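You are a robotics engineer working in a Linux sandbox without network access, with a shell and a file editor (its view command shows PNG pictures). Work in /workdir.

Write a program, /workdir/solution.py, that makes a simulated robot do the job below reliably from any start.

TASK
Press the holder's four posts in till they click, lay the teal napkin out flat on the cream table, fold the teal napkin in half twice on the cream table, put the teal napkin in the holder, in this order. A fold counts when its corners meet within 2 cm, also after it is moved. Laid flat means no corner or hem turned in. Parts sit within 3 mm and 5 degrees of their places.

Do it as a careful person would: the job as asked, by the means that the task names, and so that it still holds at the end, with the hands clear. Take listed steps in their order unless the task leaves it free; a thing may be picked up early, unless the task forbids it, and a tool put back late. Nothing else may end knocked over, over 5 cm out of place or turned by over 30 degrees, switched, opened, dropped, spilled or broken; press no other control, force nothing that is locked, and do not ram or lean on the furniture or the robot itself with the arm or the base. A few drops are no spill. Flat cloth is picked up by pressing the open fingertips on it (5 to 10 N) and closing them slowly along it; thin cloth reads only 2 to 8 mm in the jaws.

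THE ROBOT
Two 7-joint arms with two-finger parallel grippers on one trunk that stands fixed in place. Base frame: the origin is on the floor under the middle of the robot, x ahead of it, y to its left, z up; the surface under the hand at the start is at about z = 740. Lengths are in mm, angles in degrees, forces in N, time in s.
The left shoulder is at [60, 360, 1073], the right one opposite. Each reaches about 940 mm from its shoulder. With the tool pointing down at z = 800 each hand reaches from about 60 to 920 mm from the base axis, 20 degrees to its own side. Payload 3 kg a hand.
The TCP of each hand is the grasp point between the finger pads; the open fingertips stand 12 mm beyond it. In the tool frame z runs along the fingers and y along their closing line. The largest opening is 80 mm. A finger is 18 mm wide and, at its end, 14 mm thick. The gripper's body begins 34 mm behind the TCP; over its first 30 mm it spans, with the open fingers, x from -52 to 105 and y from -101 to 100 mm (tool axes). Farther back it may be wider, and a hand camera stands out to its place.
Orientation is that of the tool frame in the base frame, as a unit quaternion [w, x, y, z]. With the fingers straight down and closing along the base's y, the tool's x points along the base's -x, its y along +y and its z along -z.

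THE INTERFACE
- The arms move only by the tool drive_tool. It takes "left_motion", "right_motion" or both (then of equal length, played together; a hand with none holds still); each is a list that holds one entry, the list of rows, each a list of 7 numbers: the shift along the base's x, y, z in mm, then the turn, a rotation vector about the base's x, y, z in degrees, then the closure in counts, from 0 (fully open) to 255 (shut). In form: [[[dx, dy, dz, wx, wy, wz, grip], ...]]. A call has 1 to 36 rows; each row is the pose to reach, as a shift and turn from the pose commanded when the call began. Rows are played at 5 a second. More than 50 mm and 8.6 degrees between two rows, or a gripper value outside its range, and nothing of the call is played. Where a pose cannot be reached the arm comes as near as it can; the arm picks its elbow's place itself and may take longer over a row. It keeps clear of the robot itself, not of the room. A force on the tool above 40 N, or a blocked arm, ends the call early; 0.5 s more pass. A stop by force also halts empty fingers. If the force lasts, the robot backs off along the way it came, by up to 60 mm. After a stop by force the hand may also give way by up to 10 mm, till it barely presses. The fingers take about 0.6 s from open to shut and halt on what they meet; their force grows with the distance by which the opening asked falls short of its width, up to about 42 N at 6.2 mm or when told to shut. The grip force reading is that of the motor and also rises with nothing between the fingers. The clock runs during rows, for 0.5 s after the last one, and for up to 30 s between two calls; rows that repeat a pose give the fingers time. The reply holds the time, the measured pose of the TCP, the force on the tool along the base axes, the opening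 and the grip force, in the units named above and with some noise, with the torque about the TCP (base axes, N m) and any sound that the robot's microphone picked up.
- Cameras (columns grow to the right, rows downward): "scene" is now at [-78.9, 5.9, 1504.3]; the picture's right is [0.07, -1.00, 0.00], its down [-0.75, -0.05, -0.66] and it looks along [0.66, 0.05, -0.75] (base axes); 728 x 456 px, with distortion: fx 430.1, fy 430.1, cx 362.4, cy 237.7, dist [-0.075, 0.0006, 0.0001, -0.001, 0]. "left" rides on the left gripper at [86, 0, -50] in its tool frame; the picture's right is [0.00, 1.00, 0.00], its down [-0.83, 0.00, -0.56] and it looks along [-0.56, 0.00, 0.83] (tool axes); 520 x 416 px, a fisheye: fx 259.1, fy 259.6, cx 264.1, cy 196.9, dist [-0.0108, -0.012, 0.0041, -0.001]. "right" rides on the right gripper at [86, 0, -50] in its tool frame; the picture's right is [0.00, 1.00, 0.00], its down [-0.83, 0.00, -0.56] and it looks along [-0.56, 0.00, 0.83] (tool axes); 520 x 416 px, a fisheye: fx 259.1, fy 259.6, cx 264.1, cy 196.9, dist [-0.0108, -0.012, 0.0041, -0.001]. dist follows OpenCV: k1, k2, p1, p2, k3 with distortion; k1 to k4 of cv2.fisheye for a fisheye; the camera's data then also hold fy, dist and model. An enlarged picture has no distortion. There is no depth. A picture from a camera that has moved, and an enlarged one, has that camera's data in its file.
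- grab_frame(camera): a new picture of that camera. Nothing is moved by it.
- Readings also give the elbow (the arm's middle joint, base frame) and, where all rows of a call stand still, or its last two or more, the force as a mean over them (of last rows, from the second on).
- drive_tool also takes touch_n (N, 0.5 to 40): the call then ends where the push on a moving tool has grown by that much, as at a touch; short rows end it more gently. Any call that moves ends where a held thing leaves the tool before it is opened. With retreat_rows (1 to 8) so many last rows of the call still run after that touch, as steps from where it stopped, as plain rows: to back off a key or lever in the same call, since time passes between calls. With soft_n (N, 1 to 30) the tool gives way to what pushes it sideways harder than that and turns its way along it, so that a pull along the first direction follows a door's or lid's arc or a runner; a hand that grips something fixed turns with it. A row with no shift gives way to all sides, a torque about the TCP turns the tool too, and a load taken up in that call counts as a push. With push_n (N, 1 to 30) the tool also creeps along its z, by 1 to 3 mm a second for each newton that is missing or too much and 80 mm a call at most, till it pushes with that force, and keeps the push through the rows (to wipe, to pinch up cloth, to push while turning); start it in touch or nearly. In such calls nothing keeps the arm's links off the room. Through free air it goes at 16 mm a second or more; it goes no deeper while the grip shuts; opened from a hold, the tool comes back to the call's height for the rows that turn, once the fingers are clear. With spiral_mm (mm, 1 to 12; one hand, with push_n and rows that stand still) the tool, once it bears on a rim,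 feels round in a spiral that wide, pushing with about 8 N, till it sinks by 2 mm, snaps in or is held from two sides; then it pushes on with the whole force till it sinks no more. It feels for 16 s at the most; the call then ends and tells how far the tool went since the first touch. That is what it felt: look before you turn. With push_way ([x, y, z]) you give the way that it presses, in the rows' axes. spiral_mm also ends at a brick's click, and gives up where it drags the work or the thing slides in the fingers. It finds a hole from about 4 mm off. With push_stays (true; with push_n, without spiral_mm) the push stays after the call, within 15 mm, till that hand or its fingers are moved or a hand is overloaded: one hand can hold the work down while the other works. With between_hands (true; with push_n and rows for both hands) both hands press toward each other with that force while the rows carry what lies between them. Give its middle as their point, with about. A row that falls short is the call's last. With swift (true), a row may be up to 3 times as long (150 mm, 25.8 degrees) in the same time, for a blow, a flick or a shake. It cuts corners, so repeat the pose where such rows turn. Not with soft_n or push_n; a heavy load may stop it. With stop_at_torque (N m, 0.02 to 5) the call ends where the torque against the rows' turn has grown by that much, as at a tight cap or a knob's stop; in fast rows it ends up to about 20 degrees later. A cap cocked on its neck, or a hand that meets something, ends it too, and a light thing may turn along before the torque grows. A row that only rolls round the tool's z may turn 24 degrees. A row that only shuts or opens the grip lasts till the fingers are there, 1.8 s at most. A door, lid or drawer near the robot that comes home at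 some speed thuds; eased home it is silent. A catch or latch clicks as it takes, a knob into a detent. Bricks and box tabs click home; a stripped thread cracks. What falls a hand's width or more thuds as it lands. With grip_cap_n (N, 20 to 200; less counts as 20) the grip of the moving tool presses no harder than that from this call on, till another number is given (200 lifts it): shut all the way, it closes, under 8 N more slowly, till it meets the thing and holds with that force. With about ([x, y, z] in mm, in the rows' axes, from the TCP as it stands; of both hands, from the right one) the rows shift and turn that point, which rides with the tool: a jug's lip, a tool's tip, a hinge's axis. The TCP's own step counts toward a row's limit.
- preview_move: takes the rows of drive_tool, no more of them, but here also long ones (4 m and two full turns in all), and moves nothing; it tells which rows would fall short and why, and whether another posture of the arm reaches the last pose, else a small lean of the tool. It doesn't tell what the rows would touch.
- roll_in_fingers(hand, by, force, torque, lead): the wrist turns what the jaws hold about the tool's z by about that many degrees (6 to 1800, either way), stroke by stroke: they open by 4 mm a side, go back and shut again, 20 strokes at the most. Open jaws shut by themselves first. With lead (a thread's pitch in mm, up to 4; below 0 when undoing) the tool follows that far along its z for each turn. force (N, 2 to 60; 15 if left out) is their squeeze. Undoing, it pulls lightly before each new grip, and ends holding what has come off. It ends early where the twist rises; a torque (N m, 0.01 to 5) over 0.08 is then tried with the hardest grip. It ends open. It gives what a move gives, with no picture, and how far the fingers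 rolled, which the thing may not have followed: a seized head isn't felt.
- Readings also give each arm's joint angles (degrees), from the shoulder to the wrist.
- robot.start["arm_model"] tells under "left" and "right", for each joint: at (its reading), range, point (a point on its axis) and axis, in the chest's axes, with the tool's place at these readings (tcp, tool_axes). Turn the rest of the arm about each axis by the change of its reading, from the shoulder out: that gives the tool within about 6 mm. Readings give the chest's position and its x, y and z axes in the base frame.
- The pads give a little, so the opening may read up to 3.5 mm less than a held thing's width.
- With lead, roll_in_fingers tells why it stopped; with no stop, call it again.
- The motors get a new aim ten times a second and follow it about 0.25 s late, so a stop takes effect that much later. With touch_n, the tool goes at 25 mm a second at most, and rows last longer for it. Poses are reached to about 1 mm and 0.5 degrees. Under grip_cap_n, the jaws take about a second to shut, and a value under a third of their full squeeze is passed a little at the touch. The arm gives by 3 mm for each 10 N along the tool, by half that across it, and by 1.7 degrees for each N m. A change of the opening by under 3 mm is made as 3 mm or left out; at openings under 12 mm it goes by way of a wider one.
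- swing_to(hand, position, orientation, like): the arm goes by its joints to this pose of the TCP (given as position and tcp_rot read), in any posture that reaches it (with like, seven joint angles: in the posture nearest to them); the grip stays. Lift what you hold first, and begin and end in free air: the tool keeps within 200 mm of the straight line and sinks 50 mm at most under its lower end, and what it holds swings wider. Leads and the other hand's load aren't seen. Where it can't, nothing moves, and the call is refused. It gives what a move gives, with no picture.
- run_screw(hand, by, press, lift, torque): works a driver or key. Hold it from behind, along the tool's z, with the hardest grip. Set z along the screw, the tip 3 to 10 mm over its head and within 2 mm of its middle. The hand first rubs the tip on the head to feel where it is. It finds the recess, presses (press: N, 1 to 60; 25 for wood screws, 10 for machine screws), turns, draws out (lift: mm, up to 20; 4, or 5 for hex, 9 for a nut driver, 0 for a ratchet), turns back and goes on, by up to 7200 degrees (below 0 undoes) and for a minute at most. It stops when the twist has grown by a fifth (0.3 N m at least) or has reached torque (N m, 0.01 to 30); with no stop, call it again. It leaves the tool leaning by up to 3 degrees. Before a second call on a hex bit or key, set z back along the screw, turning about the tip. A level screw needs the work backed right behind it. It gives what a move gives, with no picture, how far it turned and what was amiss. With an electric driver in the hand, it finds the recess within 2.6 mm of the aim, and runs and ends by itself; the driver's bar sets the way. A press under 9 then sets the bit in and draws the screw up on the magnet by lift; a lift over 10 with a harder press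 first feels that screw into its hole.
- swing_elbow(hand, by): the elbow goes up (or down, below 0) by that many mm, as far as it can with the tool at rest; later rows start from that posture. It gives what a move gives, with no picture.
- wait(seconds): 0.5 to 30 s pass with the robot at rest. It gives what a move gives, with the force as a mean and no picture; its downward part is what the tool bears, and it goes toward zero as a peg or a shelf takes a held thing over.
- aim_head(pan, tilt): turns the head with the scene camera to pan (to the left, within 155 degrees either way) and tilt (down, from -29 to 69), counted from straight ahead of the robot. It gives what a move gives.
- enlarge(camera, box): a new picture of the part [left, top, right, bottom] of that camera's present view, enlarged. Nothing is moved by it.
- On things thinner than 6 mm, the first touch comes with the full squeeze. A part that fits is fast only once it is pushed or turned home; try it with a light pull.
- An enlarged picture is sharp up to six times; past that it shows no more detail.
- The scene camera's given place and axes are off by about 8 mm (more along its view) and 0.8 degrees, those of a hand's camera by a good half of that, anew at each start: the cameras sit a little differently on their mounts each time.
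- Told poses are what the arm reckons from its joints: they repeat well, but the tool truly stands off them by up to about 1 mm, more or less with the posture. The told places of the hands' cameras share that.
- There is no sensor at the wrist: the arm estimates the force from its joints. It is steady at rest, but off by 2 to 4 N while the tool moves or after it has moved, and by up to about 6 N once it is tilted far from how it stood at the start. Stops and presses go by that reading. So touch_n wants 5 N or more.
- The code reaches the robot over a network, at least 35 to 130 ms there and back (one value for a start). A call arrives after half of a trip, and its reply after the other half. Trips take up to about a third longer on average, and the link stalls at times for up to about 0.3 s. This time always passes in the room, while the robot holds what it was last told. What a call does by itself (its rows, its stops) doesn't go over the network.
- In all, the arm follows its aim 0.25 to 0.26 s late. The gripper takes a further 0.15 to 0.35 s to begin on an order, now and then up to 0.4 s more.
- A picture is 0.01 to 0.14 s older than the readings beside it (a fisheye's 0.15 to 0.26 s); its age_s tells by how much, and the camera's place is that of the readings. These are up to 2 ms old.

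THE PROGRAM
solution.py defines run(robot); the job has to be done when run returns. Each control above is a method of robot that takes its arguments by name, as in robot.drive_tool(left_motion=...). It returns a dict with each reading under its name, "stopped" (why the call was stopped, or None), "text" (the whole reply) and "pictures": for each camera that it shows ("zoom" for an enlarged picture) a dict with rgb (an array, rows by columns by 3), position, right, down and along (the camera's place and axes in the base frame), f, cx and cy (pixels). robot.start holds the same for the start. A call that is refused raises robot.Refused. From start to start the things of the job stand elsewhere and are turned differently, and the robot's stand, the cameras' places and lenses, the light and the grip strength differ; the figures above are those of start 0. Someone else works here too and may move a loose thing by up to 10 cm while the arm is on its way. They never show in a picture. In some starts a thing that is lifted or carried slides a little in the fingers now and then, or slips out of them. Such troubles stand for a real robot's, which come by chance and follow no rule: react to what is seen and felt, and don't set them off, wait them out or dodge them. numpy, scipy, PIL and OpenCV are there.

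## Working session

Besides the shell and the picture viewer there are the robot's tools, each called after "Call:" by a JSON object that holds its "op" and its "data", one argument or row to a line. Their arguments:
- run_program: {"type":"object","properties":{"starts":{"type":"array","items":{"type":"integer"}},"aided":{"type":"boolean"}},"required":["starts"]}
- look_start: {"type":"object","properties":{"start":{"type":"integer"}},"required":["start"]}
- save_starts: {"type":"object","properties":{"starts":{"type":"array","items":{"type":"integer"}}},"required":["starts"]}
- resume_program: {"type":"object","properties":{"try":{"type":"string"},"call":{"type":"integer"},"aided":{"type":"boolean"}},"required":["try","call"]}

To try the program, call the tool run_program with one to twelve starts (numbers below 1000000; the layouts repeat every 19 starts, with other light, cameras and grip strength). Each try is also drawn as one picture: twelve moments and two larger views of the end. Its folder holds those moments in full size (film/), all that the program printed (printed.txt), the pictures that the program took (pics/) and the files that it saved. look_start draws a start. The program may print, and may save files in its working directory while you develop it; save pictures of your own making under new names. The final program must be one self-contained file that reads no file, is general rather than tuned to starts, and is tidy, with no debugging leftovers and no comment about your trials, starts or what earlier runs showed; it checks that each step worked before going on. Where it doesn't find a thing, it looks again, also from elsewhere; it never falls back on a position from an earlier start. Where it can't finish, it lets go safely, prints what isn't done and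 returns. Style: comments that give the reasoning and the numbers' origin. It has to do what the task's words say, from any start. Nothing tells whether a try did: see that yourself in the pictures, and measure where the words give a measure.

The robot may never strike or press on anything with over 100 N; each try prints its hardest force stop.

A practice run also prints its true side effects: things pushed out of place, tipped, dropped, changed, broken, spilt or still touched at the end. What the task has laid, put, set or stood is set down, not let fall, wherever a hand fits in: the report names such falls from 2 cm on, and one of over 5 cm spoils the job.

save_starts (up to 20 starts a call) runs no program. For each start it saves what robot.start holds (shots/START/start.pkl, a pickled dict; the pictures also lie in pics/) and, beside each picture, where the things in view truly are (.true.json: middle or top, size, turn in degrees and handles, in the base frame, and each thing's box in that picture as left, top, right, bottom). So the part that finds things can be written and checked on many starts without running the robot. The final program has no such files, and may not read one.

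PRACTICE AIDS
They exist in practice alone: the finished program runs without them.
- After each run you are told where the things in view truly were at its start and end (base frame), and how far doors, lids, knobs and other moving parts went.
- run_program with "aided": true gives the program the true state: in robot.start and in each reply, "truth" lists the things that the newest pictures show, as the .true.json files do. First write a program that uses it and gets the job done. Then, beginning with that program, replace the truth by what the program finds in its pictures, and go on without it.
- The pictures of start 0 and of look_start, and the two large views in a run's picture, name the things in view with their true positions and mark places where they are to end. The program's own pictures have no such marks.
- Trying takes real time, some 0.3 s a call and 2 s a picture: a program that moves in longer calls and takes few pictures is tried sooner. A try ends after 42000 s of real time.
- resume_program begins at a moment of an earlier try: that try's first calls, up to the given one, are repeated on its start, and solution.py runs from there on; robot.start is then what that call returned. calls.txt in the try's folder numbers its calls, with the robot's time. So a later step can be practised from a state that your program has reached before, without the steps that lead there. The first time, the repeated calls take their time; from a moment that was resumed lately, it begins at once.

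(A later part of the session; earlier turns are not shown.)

```bash
cd /workdir; for r in runs/09[01]*; do echo == $r; src/lg.sh $r 1,45 190 'push'; done
```

```text
== runs/090_start8
{1, 2} [0, 0]
 upright [ 670.3 -437.3] 0.16 -0.04
 upright [ 671.1 -426.3] 0.16 -0.05
 upright [ 671.1 -421.8] 0.14 -0.03
 examine [ 690. -420. 22.5] [((0.5988726416786482), True, ([ 698.1, -425.4, 560.5]), 740)] [([471, 411, 778], 0, -111), ([695, -425, 747], 90, 111), ([618, -53, 779], 0, -126), ([545, -210, 
 lying grip right <[ 698.1 -425.4 753.5] yaw -77> <[ 698.2 -425.3 753. ] yaw -77> 68
 upright [426.5 -0.9] 0.07 -0.03
 upright [440.9 -14.6] 0.08 -0.02
 upright [423.1 3.4] 0.07 -0.04
 examine [456. -6. 45.] [((0.5586111012444955), True, ([456. , -6.6, 223. ]), 740)] [([471, 411, 778], 0, -111), ([455, -6, 747], 90, 134), ([618, -53, 779], 0, -126), ([545, -210, 779], 0, 
 lying grip left <[472.5 8.7 753.5] yaw -137> <[472.3 9. 753. ] yaw -137> 12.5
 handover <[572. 0. 930.] yaw -90 lean [ 0. -45.]> <[572. -28.6 949.4] yaw 0 lean [-0. 45.]> <[572. -28.8 949.4] yaw -0 lean [ 0.3 45.2]> 12.5 13.7 [-3.1 0.4 0.3]
 aim right [ 701.5 -281.8] [ 1. -1.2] True [([702, -282, 831], 1, -29)] <[ 701.7 -281.9 843.7] yaw 97>
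 peck <[ 702.7 -282.9 799. ] yaw 7> [ 703. -282.9 803.6] [-10.7 1. 28. ] t 409.6
 peck <[ 701.2 -283.1 803.6] yaw 7> [ 701.2 -283.1 804.7] [-5.3 -0.4 10.2] t 415
 peck <[ 704.2 -282.7 803.6] yaw 7> [ 705.2 -282.7 804.7] [-4.1 -0.6 9.9] t 420.5
 peck <[ 702.5 -281.6 803.6] yaw 7> [ 703.1 -281.3 804.8] [-5.2 -0.9 11.5] t 426
 peck <[ 702.9 -284.2 803.6] yaw 7> [ 703.6 -284.4 804.7] [-4.7 -0.2 8.4] t 431.4
 peck <[ 699.7 -283.3 803.6] yaw 7> [ 700. -283.3 803.8] [-4.1 0.2 8.3] t 436.9
 peck <[ 705.7 -282.5 803.6] yaw 7> [ 705.5 -282.3 804.7] [-5.5 -0.7 10.5] t 441.6
 peck <[477. -2. 781.] yaw 41> [478.4 -0.9 786.7] [-7.4 -3.7 36.9] t 455.3
 grip right <[478.2 -1.2 782. ] yaw 41> w 13.7 t 470.6
 aim right [ 700. -283.2] [ 1.1 -1.2] True [([700, -283, 837], 0, -117)] <[ 699.9 -282.8 844.2] yaw 97>
 peck <[ 701.3 -284.2 799. ] yaw 7> [ 701.4 -284.4 798.7] [-4.9 0. 9.5] t 499.2
 peck <[ 699.8 -284.4 798.7] yaw 7> [ 700.5 -283.9 798. ] [-2.8 0.9 7.1] t 504.7
 peck <[ 702.8 -284. 798.7] yaw 7> [ 702.5 -284.5 799. ] [-4.7 -0.1 11.6] t 510.4
 peck <[ 701.1 -282.9 798.7] yaw 7> [ 701.4 -283.4 798.7] [-3.3 -0.3 8.5] t 515.8
 peck <[ 701.4 -285.5 798.7] yaw 7> [ 701.5 -286. 799.2] [-4.2 -0.5 10. ] t 521.3
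 peck <[ 698.3 -284.6 798.7] yaw 7> [ 698.7 -284.8 799.1] [-3.9 -0.3 9.2] t 525.8
 peck <[ 704.2 -283.8 798.7] yaw 7> [ 704.4 -284.2 799.1] [-1.1 -0.4 7.3] t 530.5
 stop: row 6 (right hand): the held thing left the tool {'right': <[ 598.3 -152.6 890. ] yaw 23>}
 upright [ 595.8 -153.4] 0.37 -0.34
 upright [ 592.8 -154. ] 0.38 -0.28
 upright [ 593. -153.7] 0.38 -0.36
 examine [ 640. -142. 105.] [((0.6190479755669441), True, ([ 623.7, -142.8, 102. ]), 758)] [([471, 411, 778], 0, -111), ([624, -142, 765], 90, -168), ([618, -54, 779], 0, -126), ([544, -210,
 lying grip right <[ 628.4 -164.8 771.5] yaw 82> <[ 627.8 -165.6 771.9] yaw 82> 12.9
 handover <[572. 0. 930.] yaw 90 lean [ 0. 45.]> <[572. 28.6 949.4] yaw 0 lean [ -0. -45.]> <[572.3 28.4 949.7] yaw -0 lean [ -0.3 -44.8]> 12.9 13.7 [ 0.4 -0.2 0. ]
 peck <[477. -2. 781.] yaw -41> [477.7 -1.5 780.8] [-0.8 1.8 6.5] t 602.8
 grip right <[478. -2.2 782. ] yaw 41> w 14.1 t 621.5
 aim right [ 700.5 -283.2] [ 1.2 -0.9] True [([700, -282, 837], 1, 70)] <[ 700.4 -282.8 843.9] yaw 97>
 peck <[ 701.8 -283.9 799. ] yaw 7> [ 702.2 -284.4 799.6] [-3.8 0.4 9.9] t 653.3
 peck <[ 700.3 -284.1 799.6] yaw 7> [ 700.4 -283.8 790.9] [-0.8 0.9 2.1] t 660.3
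 heard snap 719.2
 slide: holder [ 659.6 -169. 19.5] goal [ 537. -117. 19.6] [([659, -169, 749], 0, -160)] t 729.3
 grip right <[ 543.3 -210.5 792. ] yaw 17> w 14.1 t 740.9
== runs/091_start13
{0, 2, 3} []
 upright [ 514.2 -451.6] 0.4 -0.01
 upright [ 513.8 -439.4] 0.24 -0.01
 upright [ 514. -439.9] 0.4 -0.01
 examine [ 532. -462. 135.] [((0.6306841315833281), True, ([ 536. , -469.1, 319. ]), 740)] [([660, -312, 779], 0, 106), ([536, -469, 747], 90, -130), ([811, -228, 779], 0, 111), ([576, -161,
 slide: holder [ 693.9 -194.6 -16.3] goal [ 723.9 -142.6 -16.3] [([694, -195, 749], 0, -16)] t 531.8
 grip right <[ 658.3 -312.5 792. ] yaw 5> w 13.8 t 541
 slid <[ 660. -310.7 792. ] yaw 5> <[ 690. -258.7 792. ] yaw 5> [-1.7 -3.1 -1.2] [0.17, -0.19, 0.15]
 slide: holder [ 725.7 -143.7 -16.5] goal [ 723.9 -142.6 -16.3] [([725, -143, 749], 0, -16)] t 550.2
 slide: holder [ 725.7 -143.7 -16.5] goal [ 649.6 -168.4 -16.5] [([725, -143, 749], 0, -16)] t 550.2
 grip right <[ 606.2 -110.4 792. ] yaw 25> w 13.9 t 559.7
 slid <[ 609.7 -109.4 792. ] yaw 25> <[ 533.6 -134.1 792. ] yaw 25> [ 3.7 1.2 -1.7] [-0.02, 0.17, 0.25]
 slide: holder [ 657.8 -157.1 -11.8] goal [ 649.6 -168.4 -16.5] [([657, -157, 749], 0, -11)] t 568.5
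 upright [ 512.2 -453.8] 0.34 -0.04
 upright [ 512.3 -439.7] 0.22 -0.04
 upright [ 512.3 -440.9] 0.32 -0.04
 examine [ 532. -462. 142.5] [((0.6268207445979193), True, ([ 536. , -469.6, 319.5]), 740)] [([633, -277, 779], 0, 110), ([536, -469, 747], 90, -130), ([777, -182, 779], 0, 115), ([537, -133
 slide: holder [ 657.7 -157.1 -11.8] goal [ 679.5 -101.2 -11.8] [([657, -157, 749], 0, -11)] t 584
 grip right <[ 631.1 -277.8 792. ] yaw 8> w 13.8 t 596.3
 slid <[ 633.1 -275.5 792. ] yaw 8> <[ 654.8 -219.6 792. ] yaw 8> [-3.1 -4.9 1.3] [0.17, -0.09, 0.28]
 slide: holder [ 681.5 -103.1 -12. ] goal [ 679.5 -101.2 -11.8] [([681, -103, 749], 0, -12)] t 605.8
 upright [ 514. -451.1] 0.39 -0.07
 upright [ 513.3 -439.9] 0.22 -0.07
 upright [ 513. -441.2] 0.42 -0.07
 examine [ 532. -462. 135.] [((0.6322615205578954), True, ([ 536. , -469.1, 319. ]), 740)] [([656, -222, 779], 0, 110), ([536, -469, 747], 90, -130), ([800, -128, 779], 0, 115), ([561, -78, 
 slide: holder [ 681.5 -103.3 -12.1] goal [703.7 -47.6 -12. ] [([681, -103, 749], 0, -12)] t 621.6
 grip right <[ 654. -223.3 792. ] yaw 13> w 13.8 t 631.9
 slid <[ 656.2 -221.6 792. ] yaw 13> <[ 678.4 -165.9 792. ] yaw 13> [-1.3 -5.6 1.3] [0.14, -0.02, -0.01]
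 slide: holder [704.7 -49.5 -11.1] goal [703.7 -47.6 -12. ] [([703, -49, 749], 0, -11)] t 641.8
 upright [ 512.5 -453.8] 0.33 -0.05
 upright [ 511.8 -440.7] 0.23 -0.05
 upright [ 514.5 -439.7] 0.31 0.03
 examine [ 532. -462. 142.5] [((0.6231828048468557), True, ([ 536. , -469.6, 318.5]), 740)] [([681, -168, 779], 0, 111), ([536, -469, 747], 90, -130), ([823, -71, 779], 0, 116), ([584, -26, 
 slide: holder [704.7 -49.5 -11.1] goal [727. 6.1 -11.1] [([703, -49, 749], 0, -11)] t 657.3
 grip right <[ 679.2 -169.3 792. ] yaw 17> w 13.9 t 672.5
 slid <[ 681.4 -168.3 792. ] yaw 17> <[ 703.7 -112.6 792. ] yaw 17> [ 0.1 -4. -2.3] [0.35, 0.02, 0.26]
 slide: holder [727.8 5.1 -10.4] goal [727. 6.1 -11.1] [([726, 6, 749], 0, -10)] t 681.7
 upright [ 514. -451.6] 0.39 -0.08
 upright [ 512.8 -440.4] 0.22 -0.07
 upright [ 513.3 -441.2] 0.4 -0.07
 examine [ 532. -462. 135.] [((0.6311597197608805), True, ([ 536. , -469.1, 319. ]), 740)] [([705, -114, 779], 0, 112), ([536, -469, 747], 90, -130), ([847, -15, 779], 0, 117), ([606, 27, 77
 slide: holder [727.8 4.9 -10.4] goal [750.3 60.5 -10.4] [([726, 6, 749], 0, -10)] t 697.5
 grip right <[ 702.9 -114.9 792. ] yaw 21> w 13.9 t 712.1
 slid <[ 705.9 -114.1 792. ] yaw 21> <[728.5 -58.5 792. ] yaw 21> [-1.3 -2.7 -0.7] [0.05, -0.09, 0.14]
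 slide: holder [753. 59.7 -9.9] goal [750.3 60.5 -10.4] [([751, 61, 749], 0, -10)] t 721.6
```

```bash
cd /workdir; cat > /tmp/t23.py <<'EOF'
import re,glob,numpy as np
num=r'(-?\d+\.?\d*)'
out=[]
for f in sorted(glob.glob('/workdir/runs/*/log.txt')):
    L=open(f).read().split('\n'); cur=None
    for l in L:
        m=re.match(r'\s+aim (\w+) \[\s*%s\s+%s\s*\] \[\s*%s\s+%s\s*\] (True|False)'%(num,num,num,num),l)
        if m: cur=(m[1],np.array([float(m[2]),float(m[3])]),np.array([float(m[4]),float(m[5])]),m[6]); n=0; continue
        m=re.match(r'\s+peck <\[\s*%s\s+%s\s+%s\s*\] yaw %s.*> \[\s*%s\s+%s\s+%s'%((num,)*7),l)
        if m and cur and float(m[3])>790:
            n+=1
            if float(m[7])<793:
                a=np.radians(float(m[4])); R=np.array([[np.cos(a),np.sin(a)],[-np.sin(a),np.cos(a)]])
                out.append((cur[0],cur[3],n,*cur[2],*(R@(np.array([float(m[5]),float(m[6])])-cur[1])))); cur=None
        elif m and cur: out.append((cur[0],cur[3],-1,*cur[2],np.nan,np.nan)); cur=None
for k in ('True','False'):
    A=np.array([o[2:] for o in out if o[1]==k],float); ok=A[:,0]>0; print(k,len(A),'failed',(~ok).sum(),'first',(A[:,0]==1).sum()); A=A[ok]
    for w in (0,.5,.75,1): print(w,np.sqrt(np.mean((A[:,3:5]-w*A[:,1:3])**2,0)).round(2),np.mean(A[:,3:5]-w*A[:,1:3],0).round(2))
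    B=A[A[:,0]>1]; print(np.c_[B[:,0],B[:,3:5]-B[:,1:3]].round(1).tolist())
EOF
python3 /tmp/t23.py
```

```text
True 60 failed 9 first 25
0 [1.18 0.81] [ 0.31 -0.17]
0.5 [1.01 0.49] [-0.01 -0.11]
0.75 [0.99 0.4 ] [-0.17 -0.07]
1 [1.03 0.39] [-0.33 -0.04]
[[2.0, 1.4, -0.5], [3.0, -0.9, -0.1], [4.0, 1.1, 1.0], [6.0, -1.0, 0.5], [2.0, -1.9, 0.0], [5.0, -0.4, -1.1], [2.0, -1.8, -0.3], [2.0, -1.6, 0.3], [2.0, -1.2, 0.2], [2.0, -1.9, 0.7], [3.0, 1.4, -0.2], [3.0, 2.1, -0.1], [2.0, -1.0, -0.4], [2.0, -1.5, -0.5], [2.0, -1.8, 0.1], [2.0, -1.1, -0.1], [2.0, -1.1, -0.6], [2.0, -1.6, -0.3], [2.0, -1.7, -0.0], [2.0, -1.3, -0.4], [2.0, -1.2, 0.2], [2.0, -0.9, -0.1], [3.0, 1.3, -0.2], [2.0, -1.1, 0.2], [2.0, -1.4, 0.2], [2.0, -1.4, 0.3]]
False 67 failed 6 first 38
0 [1.27 0.63] [-0.33 -0.08]
0.5 [0.9  0.48] [-0.21 -0.01]
0.75 [0.78 0.47] [-0.15  0.02]
1 [0.75 0.5 ] [-0.08  0.05]
[[2.0, 0.8, 0.1], [5.0, 0.6, -1.0], [4.0, 0.6, 1.0], [7.0, -0.5, -1.1], [4.0, 1.0, 1.1], [3.0, -0.8, 0.0], [2.0, -0.4, 0.2], [4.0, -0.2, 1.7], [2.0, -1.2, -0.1], [2.0, -1.1, -0.2], [2.0, -0.7, -0.4], [6.0, -2.4, 0.4], [2.0, -1.1, 0.5], [5.0, 0.3, -1.3], [4.0, -0.7, 0.6], [2.0, -1.3, 0.3], [2.0, -1.4, -0.1], [3.0, 1.1, 0.2], [2.0, -1.4, 0.5], [2.0, -1.6, -0.3], [2.0, -1.7, 0.4], [2.0, -1.6, -0.5], [4.0, -0.5, 0.9]]
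```

```bash
cd /workdir; cat > /tmp/e5.py <<'EOF'
import sys; sys.path.insert(0,'/tmp')
from ed import *
between(D,'''    def free_lying(''','''            for hand, pose in self.lying_grips(post, level, offsets''','''    def free_lying(self, post, level):
        """Lays a post that lies hemmed in on open table, or else slides the holder away from it."""
        room, tilts = self.room, (0, 12, 18, -15, -28, -40)
        spot, along = room.open_spot(90.0), [(shift, 0) for shift in (0, -12, 12, -22, 22, -29, 29)]
        askew = [turn for turn in range(-180, 180, 6) if 30 < abs(wrap(turn, 180)) < 75]
        # Across it anywhere; where it lies along a rim, from end to end; or askew, which turns it square to the jaws.
        for offsets, turns, jaws, width in ((along, (0, 25, -25, 180, 155, -155), POST_JAWS, 2 * POST_RADIUS),
                                            ([(0, 0), (0, 5.5), (0, -5.5)], (90, -90, 82, -82, 98, -98), FULL_OPEN, POST_LENGTH),
                                            (along, askew, 66.0, 2 * POST_RADIUS)):
''')
between(D,'''        self.fumbles += 1
        if room.seated and level''','''    def take_lying''','''        self.fumbles += 1
        if level == TABLE_Z and np.abs(own_places(post, room.holder)).max() > HOLDER_SIDE / 2 + 90:
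            raise Trouble("a post has rolled to where no hand gets at it")
        if room.seated and level == TABLE_Z:
            room.slide_holder(room.holder + at(60 * unit(room.holder[:2] - post[:2]), 0), 20, 20)

''')
sub(C,"and 8 mm off the counter","and 5 mm off the counter"); sub(C,"COUNTER_GAP - 8","COUNTER_GAP - 5")
sub(D,'''        self.rig.go({hand: pose.at_height(HOLDER_Z + 85)}, speed=100)     # the fingers are still over any post
''','''        self.rig.go({hand: pose.at_height(HOLDER_Z + 85)}, speed=60)     # the fingers are still over any post
''')
sub(D,"        self.room.travel(hand, pose.at_height(TRAVEL_Z), opening=jaws)\n","        self.room.travel(hand, pose.at_height(TRAVEL_Z + 30), opening=jaws)\n        self.room.settle(hand, pose.at_height(TRAVEL_Z + 30))\n")
EOF
python3 /tmp/e5.py; python3 src/build.py z44.py; cat > /tmp/t24.py <<'EOF'
import sys,time; sys.path.insert(0,'/tmp')
from off import *
room=room_for('055_start11'); room.seated={0,2,3}; room.table=np.array([770,20,0.]); room.holder=np.array([694,-195,-16.]); p=m.Posts(room); room.in_block=[]
along=[(shift, 0) for shift in (0, -12, 12, -22, 22, -29, 29)]; askew = [turn for turn in range(-180, 180, 6) if 30 < abs(m.wrap(turn, 180)) < 75]
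for post in ((536,-469,319),(536,-469,139),(536,-462,60),(536,-450,20),(536,-455,0),(536,-465,30)):
    t=time.time(); g=p.lying_grips(np.array(post,float),740,along,askew,(0, 12, 18, -15, -28, -40),66.); print(post,len(g),g[:1],round(time.time()-t,1), len(p.lying_grips(np.array(post,float),740,[(0, 0), (0, 5.5), (0, -5.5)], (90, -90, 82, -82, 98, -98),(0, 12, 18, -15, -28, -40),80.)))
EOF
python3 /tmp/t24.py
```

```text
2468 lines
(536, -469, 319) 3 [('right', <[ 514.1 -450.   755.7] yaw -95 lean [ -1.6 -17.9]>)] 0.1 0
(536, -469, 139) 3 [('right', <[ 514.1 -450.   755.7] yaw -95 lean [ -1.6 -17.9]>)] 0.1 0
(536, -462, 60) 6 [('right', <[ 547.  -442.9  755.1] yaw -84 lean [  1.3 -11.9]>)] 0.1 0
(536, -450, 20) 17 [('right', <[ 536.  -450.   755.7] yaw -88 lean [  0.6 -18. ]>)] 0.1 0
(536, -455, 0) 0 [] 0.1 1
(536, -465, 30) 3 [('right', <[ 561.1 -450.5  755.7] yaw -84 lean [  1.9 -17.9]>)] 0.1 0
```

Call:
{"op": "resume_program", "data": {
  "try": "052_start13",
  "call": 330,
  "aided": true
}}

```text
start 13: the program crashed; ended at 921 s after 268 calls; force stops 0; side effects: nh post on the floor; picture: runs/092_start13/film.png
truly, at the start (base frame, mm): napkin holder middle [694.0, -195.0, 749.0], turned -16.0 degrees; beech post middle [600.0, 321.0, 778.0], turned -79.0 degrees; beech post middle [650.0, 330.0, 779.0], turned -79.0 degrees; beech post middle [699.0, 339.0, 778.0], turned -79.0 degrees; beech post middle [748.0, 349.0, 778.0], turned -79.0 degrees; teal napkin middle [655.0, 217.0, 766.0], its own corners [[589.0, 203.0, 741.0], [706.0, 115.0, 753.0], [639.0, 191.0, 812.0], [574.0, 306.0, 779.0]], 16% lying open; cream table top [770.0, 20.0, 740.0], turned -90.0 degrees; holder top [694.0, -195.0, 758.0], turned -16.0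 degrees; drilled block middle [674.0, 335.0, 749.0], turned -79.0 degrees
truly, at the end (base frame, mm): napkin holder middle [644.0, -161.0, 749.0], turned -15.0 degrees; beech post middle [613.0, -279.0, 779.0], turned 107.0 degrees; beech post middle [762.0, -191.0, 779.0], turned 112.0 degrees; beech post middle [526.0, -130.0, 779.0], turned -133.0 degrees; teal napkin middle [550.0, 220.0, 764.0], its own corners [[455.0, 212.0, 741.0], [526.0, 170.0, 741.0], [569.0, 305.0, 741.0], [439.0, 225.0, 741.0]], 14% lying open; cream table top [770.0, 20.0, 740.0], turned -90.0 degrees; holder top [644.0, -161.0, 758.0], turned -15.0 degrees; drilled block middle [673.0, 352.0, 749.0], turned -85.0 degrees; drink can middle [698.0, -620.0, 968.0], turned -120.0 degrees; drink can ring pull middle [703.0, -623.0, 1024.0], turned to -0.0 degrees (shut 0.0, open 100.0)
truly, parts that move: drink can ring pull turns from 0 (shut) to 100 (open) degrees: -0 at the start, -0 to -0 on the way, -0 at the end
Traceback (most recent call last):
  File "solution.py", line 2468, in run
    p.run(); room.slide_holder(room.holder if room.home is None else room.home); room.park()
    ~~~~~^^
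  File "solution.py", line 1451, in run
    raise Trouble("a post was lost or would not go in")
<run_path>.Trouble: a post was lost or would not go in
```

```bash
cd /workdir; for r in runs/092*; do echo == $r; src/lg.sh $r 1,25 190 'push\|upright'; done
```

```text
== runs/092_start13
{0, 2, 3} []
 examine [ 532. -462. 142.5] [((0.6281168295988278), True, ([ 536. , -469.1, 318.5]), 740)] [([660, -312, 779], 0, 106), ([536, -469, 747], 90, -130), ([811, -228, 779], 0, 111), ([576, -161
 heard thud, thud 549.1
 lying grip right <[ 514.3 -449.9 755.1] yaw -96 lean [ -1.2 -11.9]> <[ 514.2 -450.1 754.9] yaw -95 lean [ -1.5 -12. ]> 0
 examine [ 834. -158. 90.] [((0), True, ([ 832.9, -140.1, 255. ]), 758)] [([660, -312, 779], 0, 106), ([359, -518, 7], 90, 85), ([811, -228, 779], 0, 111), ([576, -161, 779], 0, -134)]
 pinch <[565.2 76.8 752. ] yaw 0> off [ 9.9 0.1 -0.1] F [5.8] w [5.1] t 616.3
 slide: holder [ 694.1 -194.4 -16.3] goal [ 642. -156. -16.3] [([694, -195, 749], 0, -16)] t 672.5
 grip right <[ 809. -229.1 792. ] yaw 10> w 13.8 t 687.2
 slid <[ 810.2 -228.3 792. ] yaw 10> <[ 758.2 -189.9 792. ] yaw 10> [ 2.9 -0.9 -0.3] [0.02, 0.26, 0.27]
 slide: holder [ 644.7 -160.5 -14.8] goal [ 642. -156. -16.3] [([644, -161, 749], 0, -15)] t 696.9
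 grip left <[596.3 345.6 785. ] yaw 5> w 0 t 767.6
 examine [ 778. -124. 90.] [((0), True, ([ 785., -102., 436.]), 758)] [([613, -279, 779], 0, 107), ([762, -191, 779], 0, 112), ([526, -130, 779], 0, -133)]
 examine [ 782. -106. 82.5] [((0), True, ([ 784.9, -100.3, 256.5]), 758)] [([613, -279, 779], 0, 107), ([762, -191, 779], 0, 112), ([526, -130, 779], 0, -133)]
```

```bash
cd /workdir; cat > /tmp/e6.py <<'EOF'
import sys; sys.path.insert(0,'/tmp')
from ed import *
sub(D,'''        if found is None:   # it is not on the table, so it may have dropped back into its seat
            self.loose = False
''','''        if found is None:   # it is not on the table, so it may have dropped back into its seat
            self.loose, self.searches = False, self.searches + 1
            if self.searches > 2:
                raise Trouble("a post that fell is not to be found")
''')
sub(D,'''        self.fumbles = 0                    #''','''        self.searches = 0                   # how often it has been sought in vain
        self.fumbles = 0                    #''')
EOF
python3 /tmp/e6.py; python3 src/build.py z0.py; mkdir -p bak/c11; cp src/[a-h]_*.py bak/c11/
```

```text
2459 lines
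```

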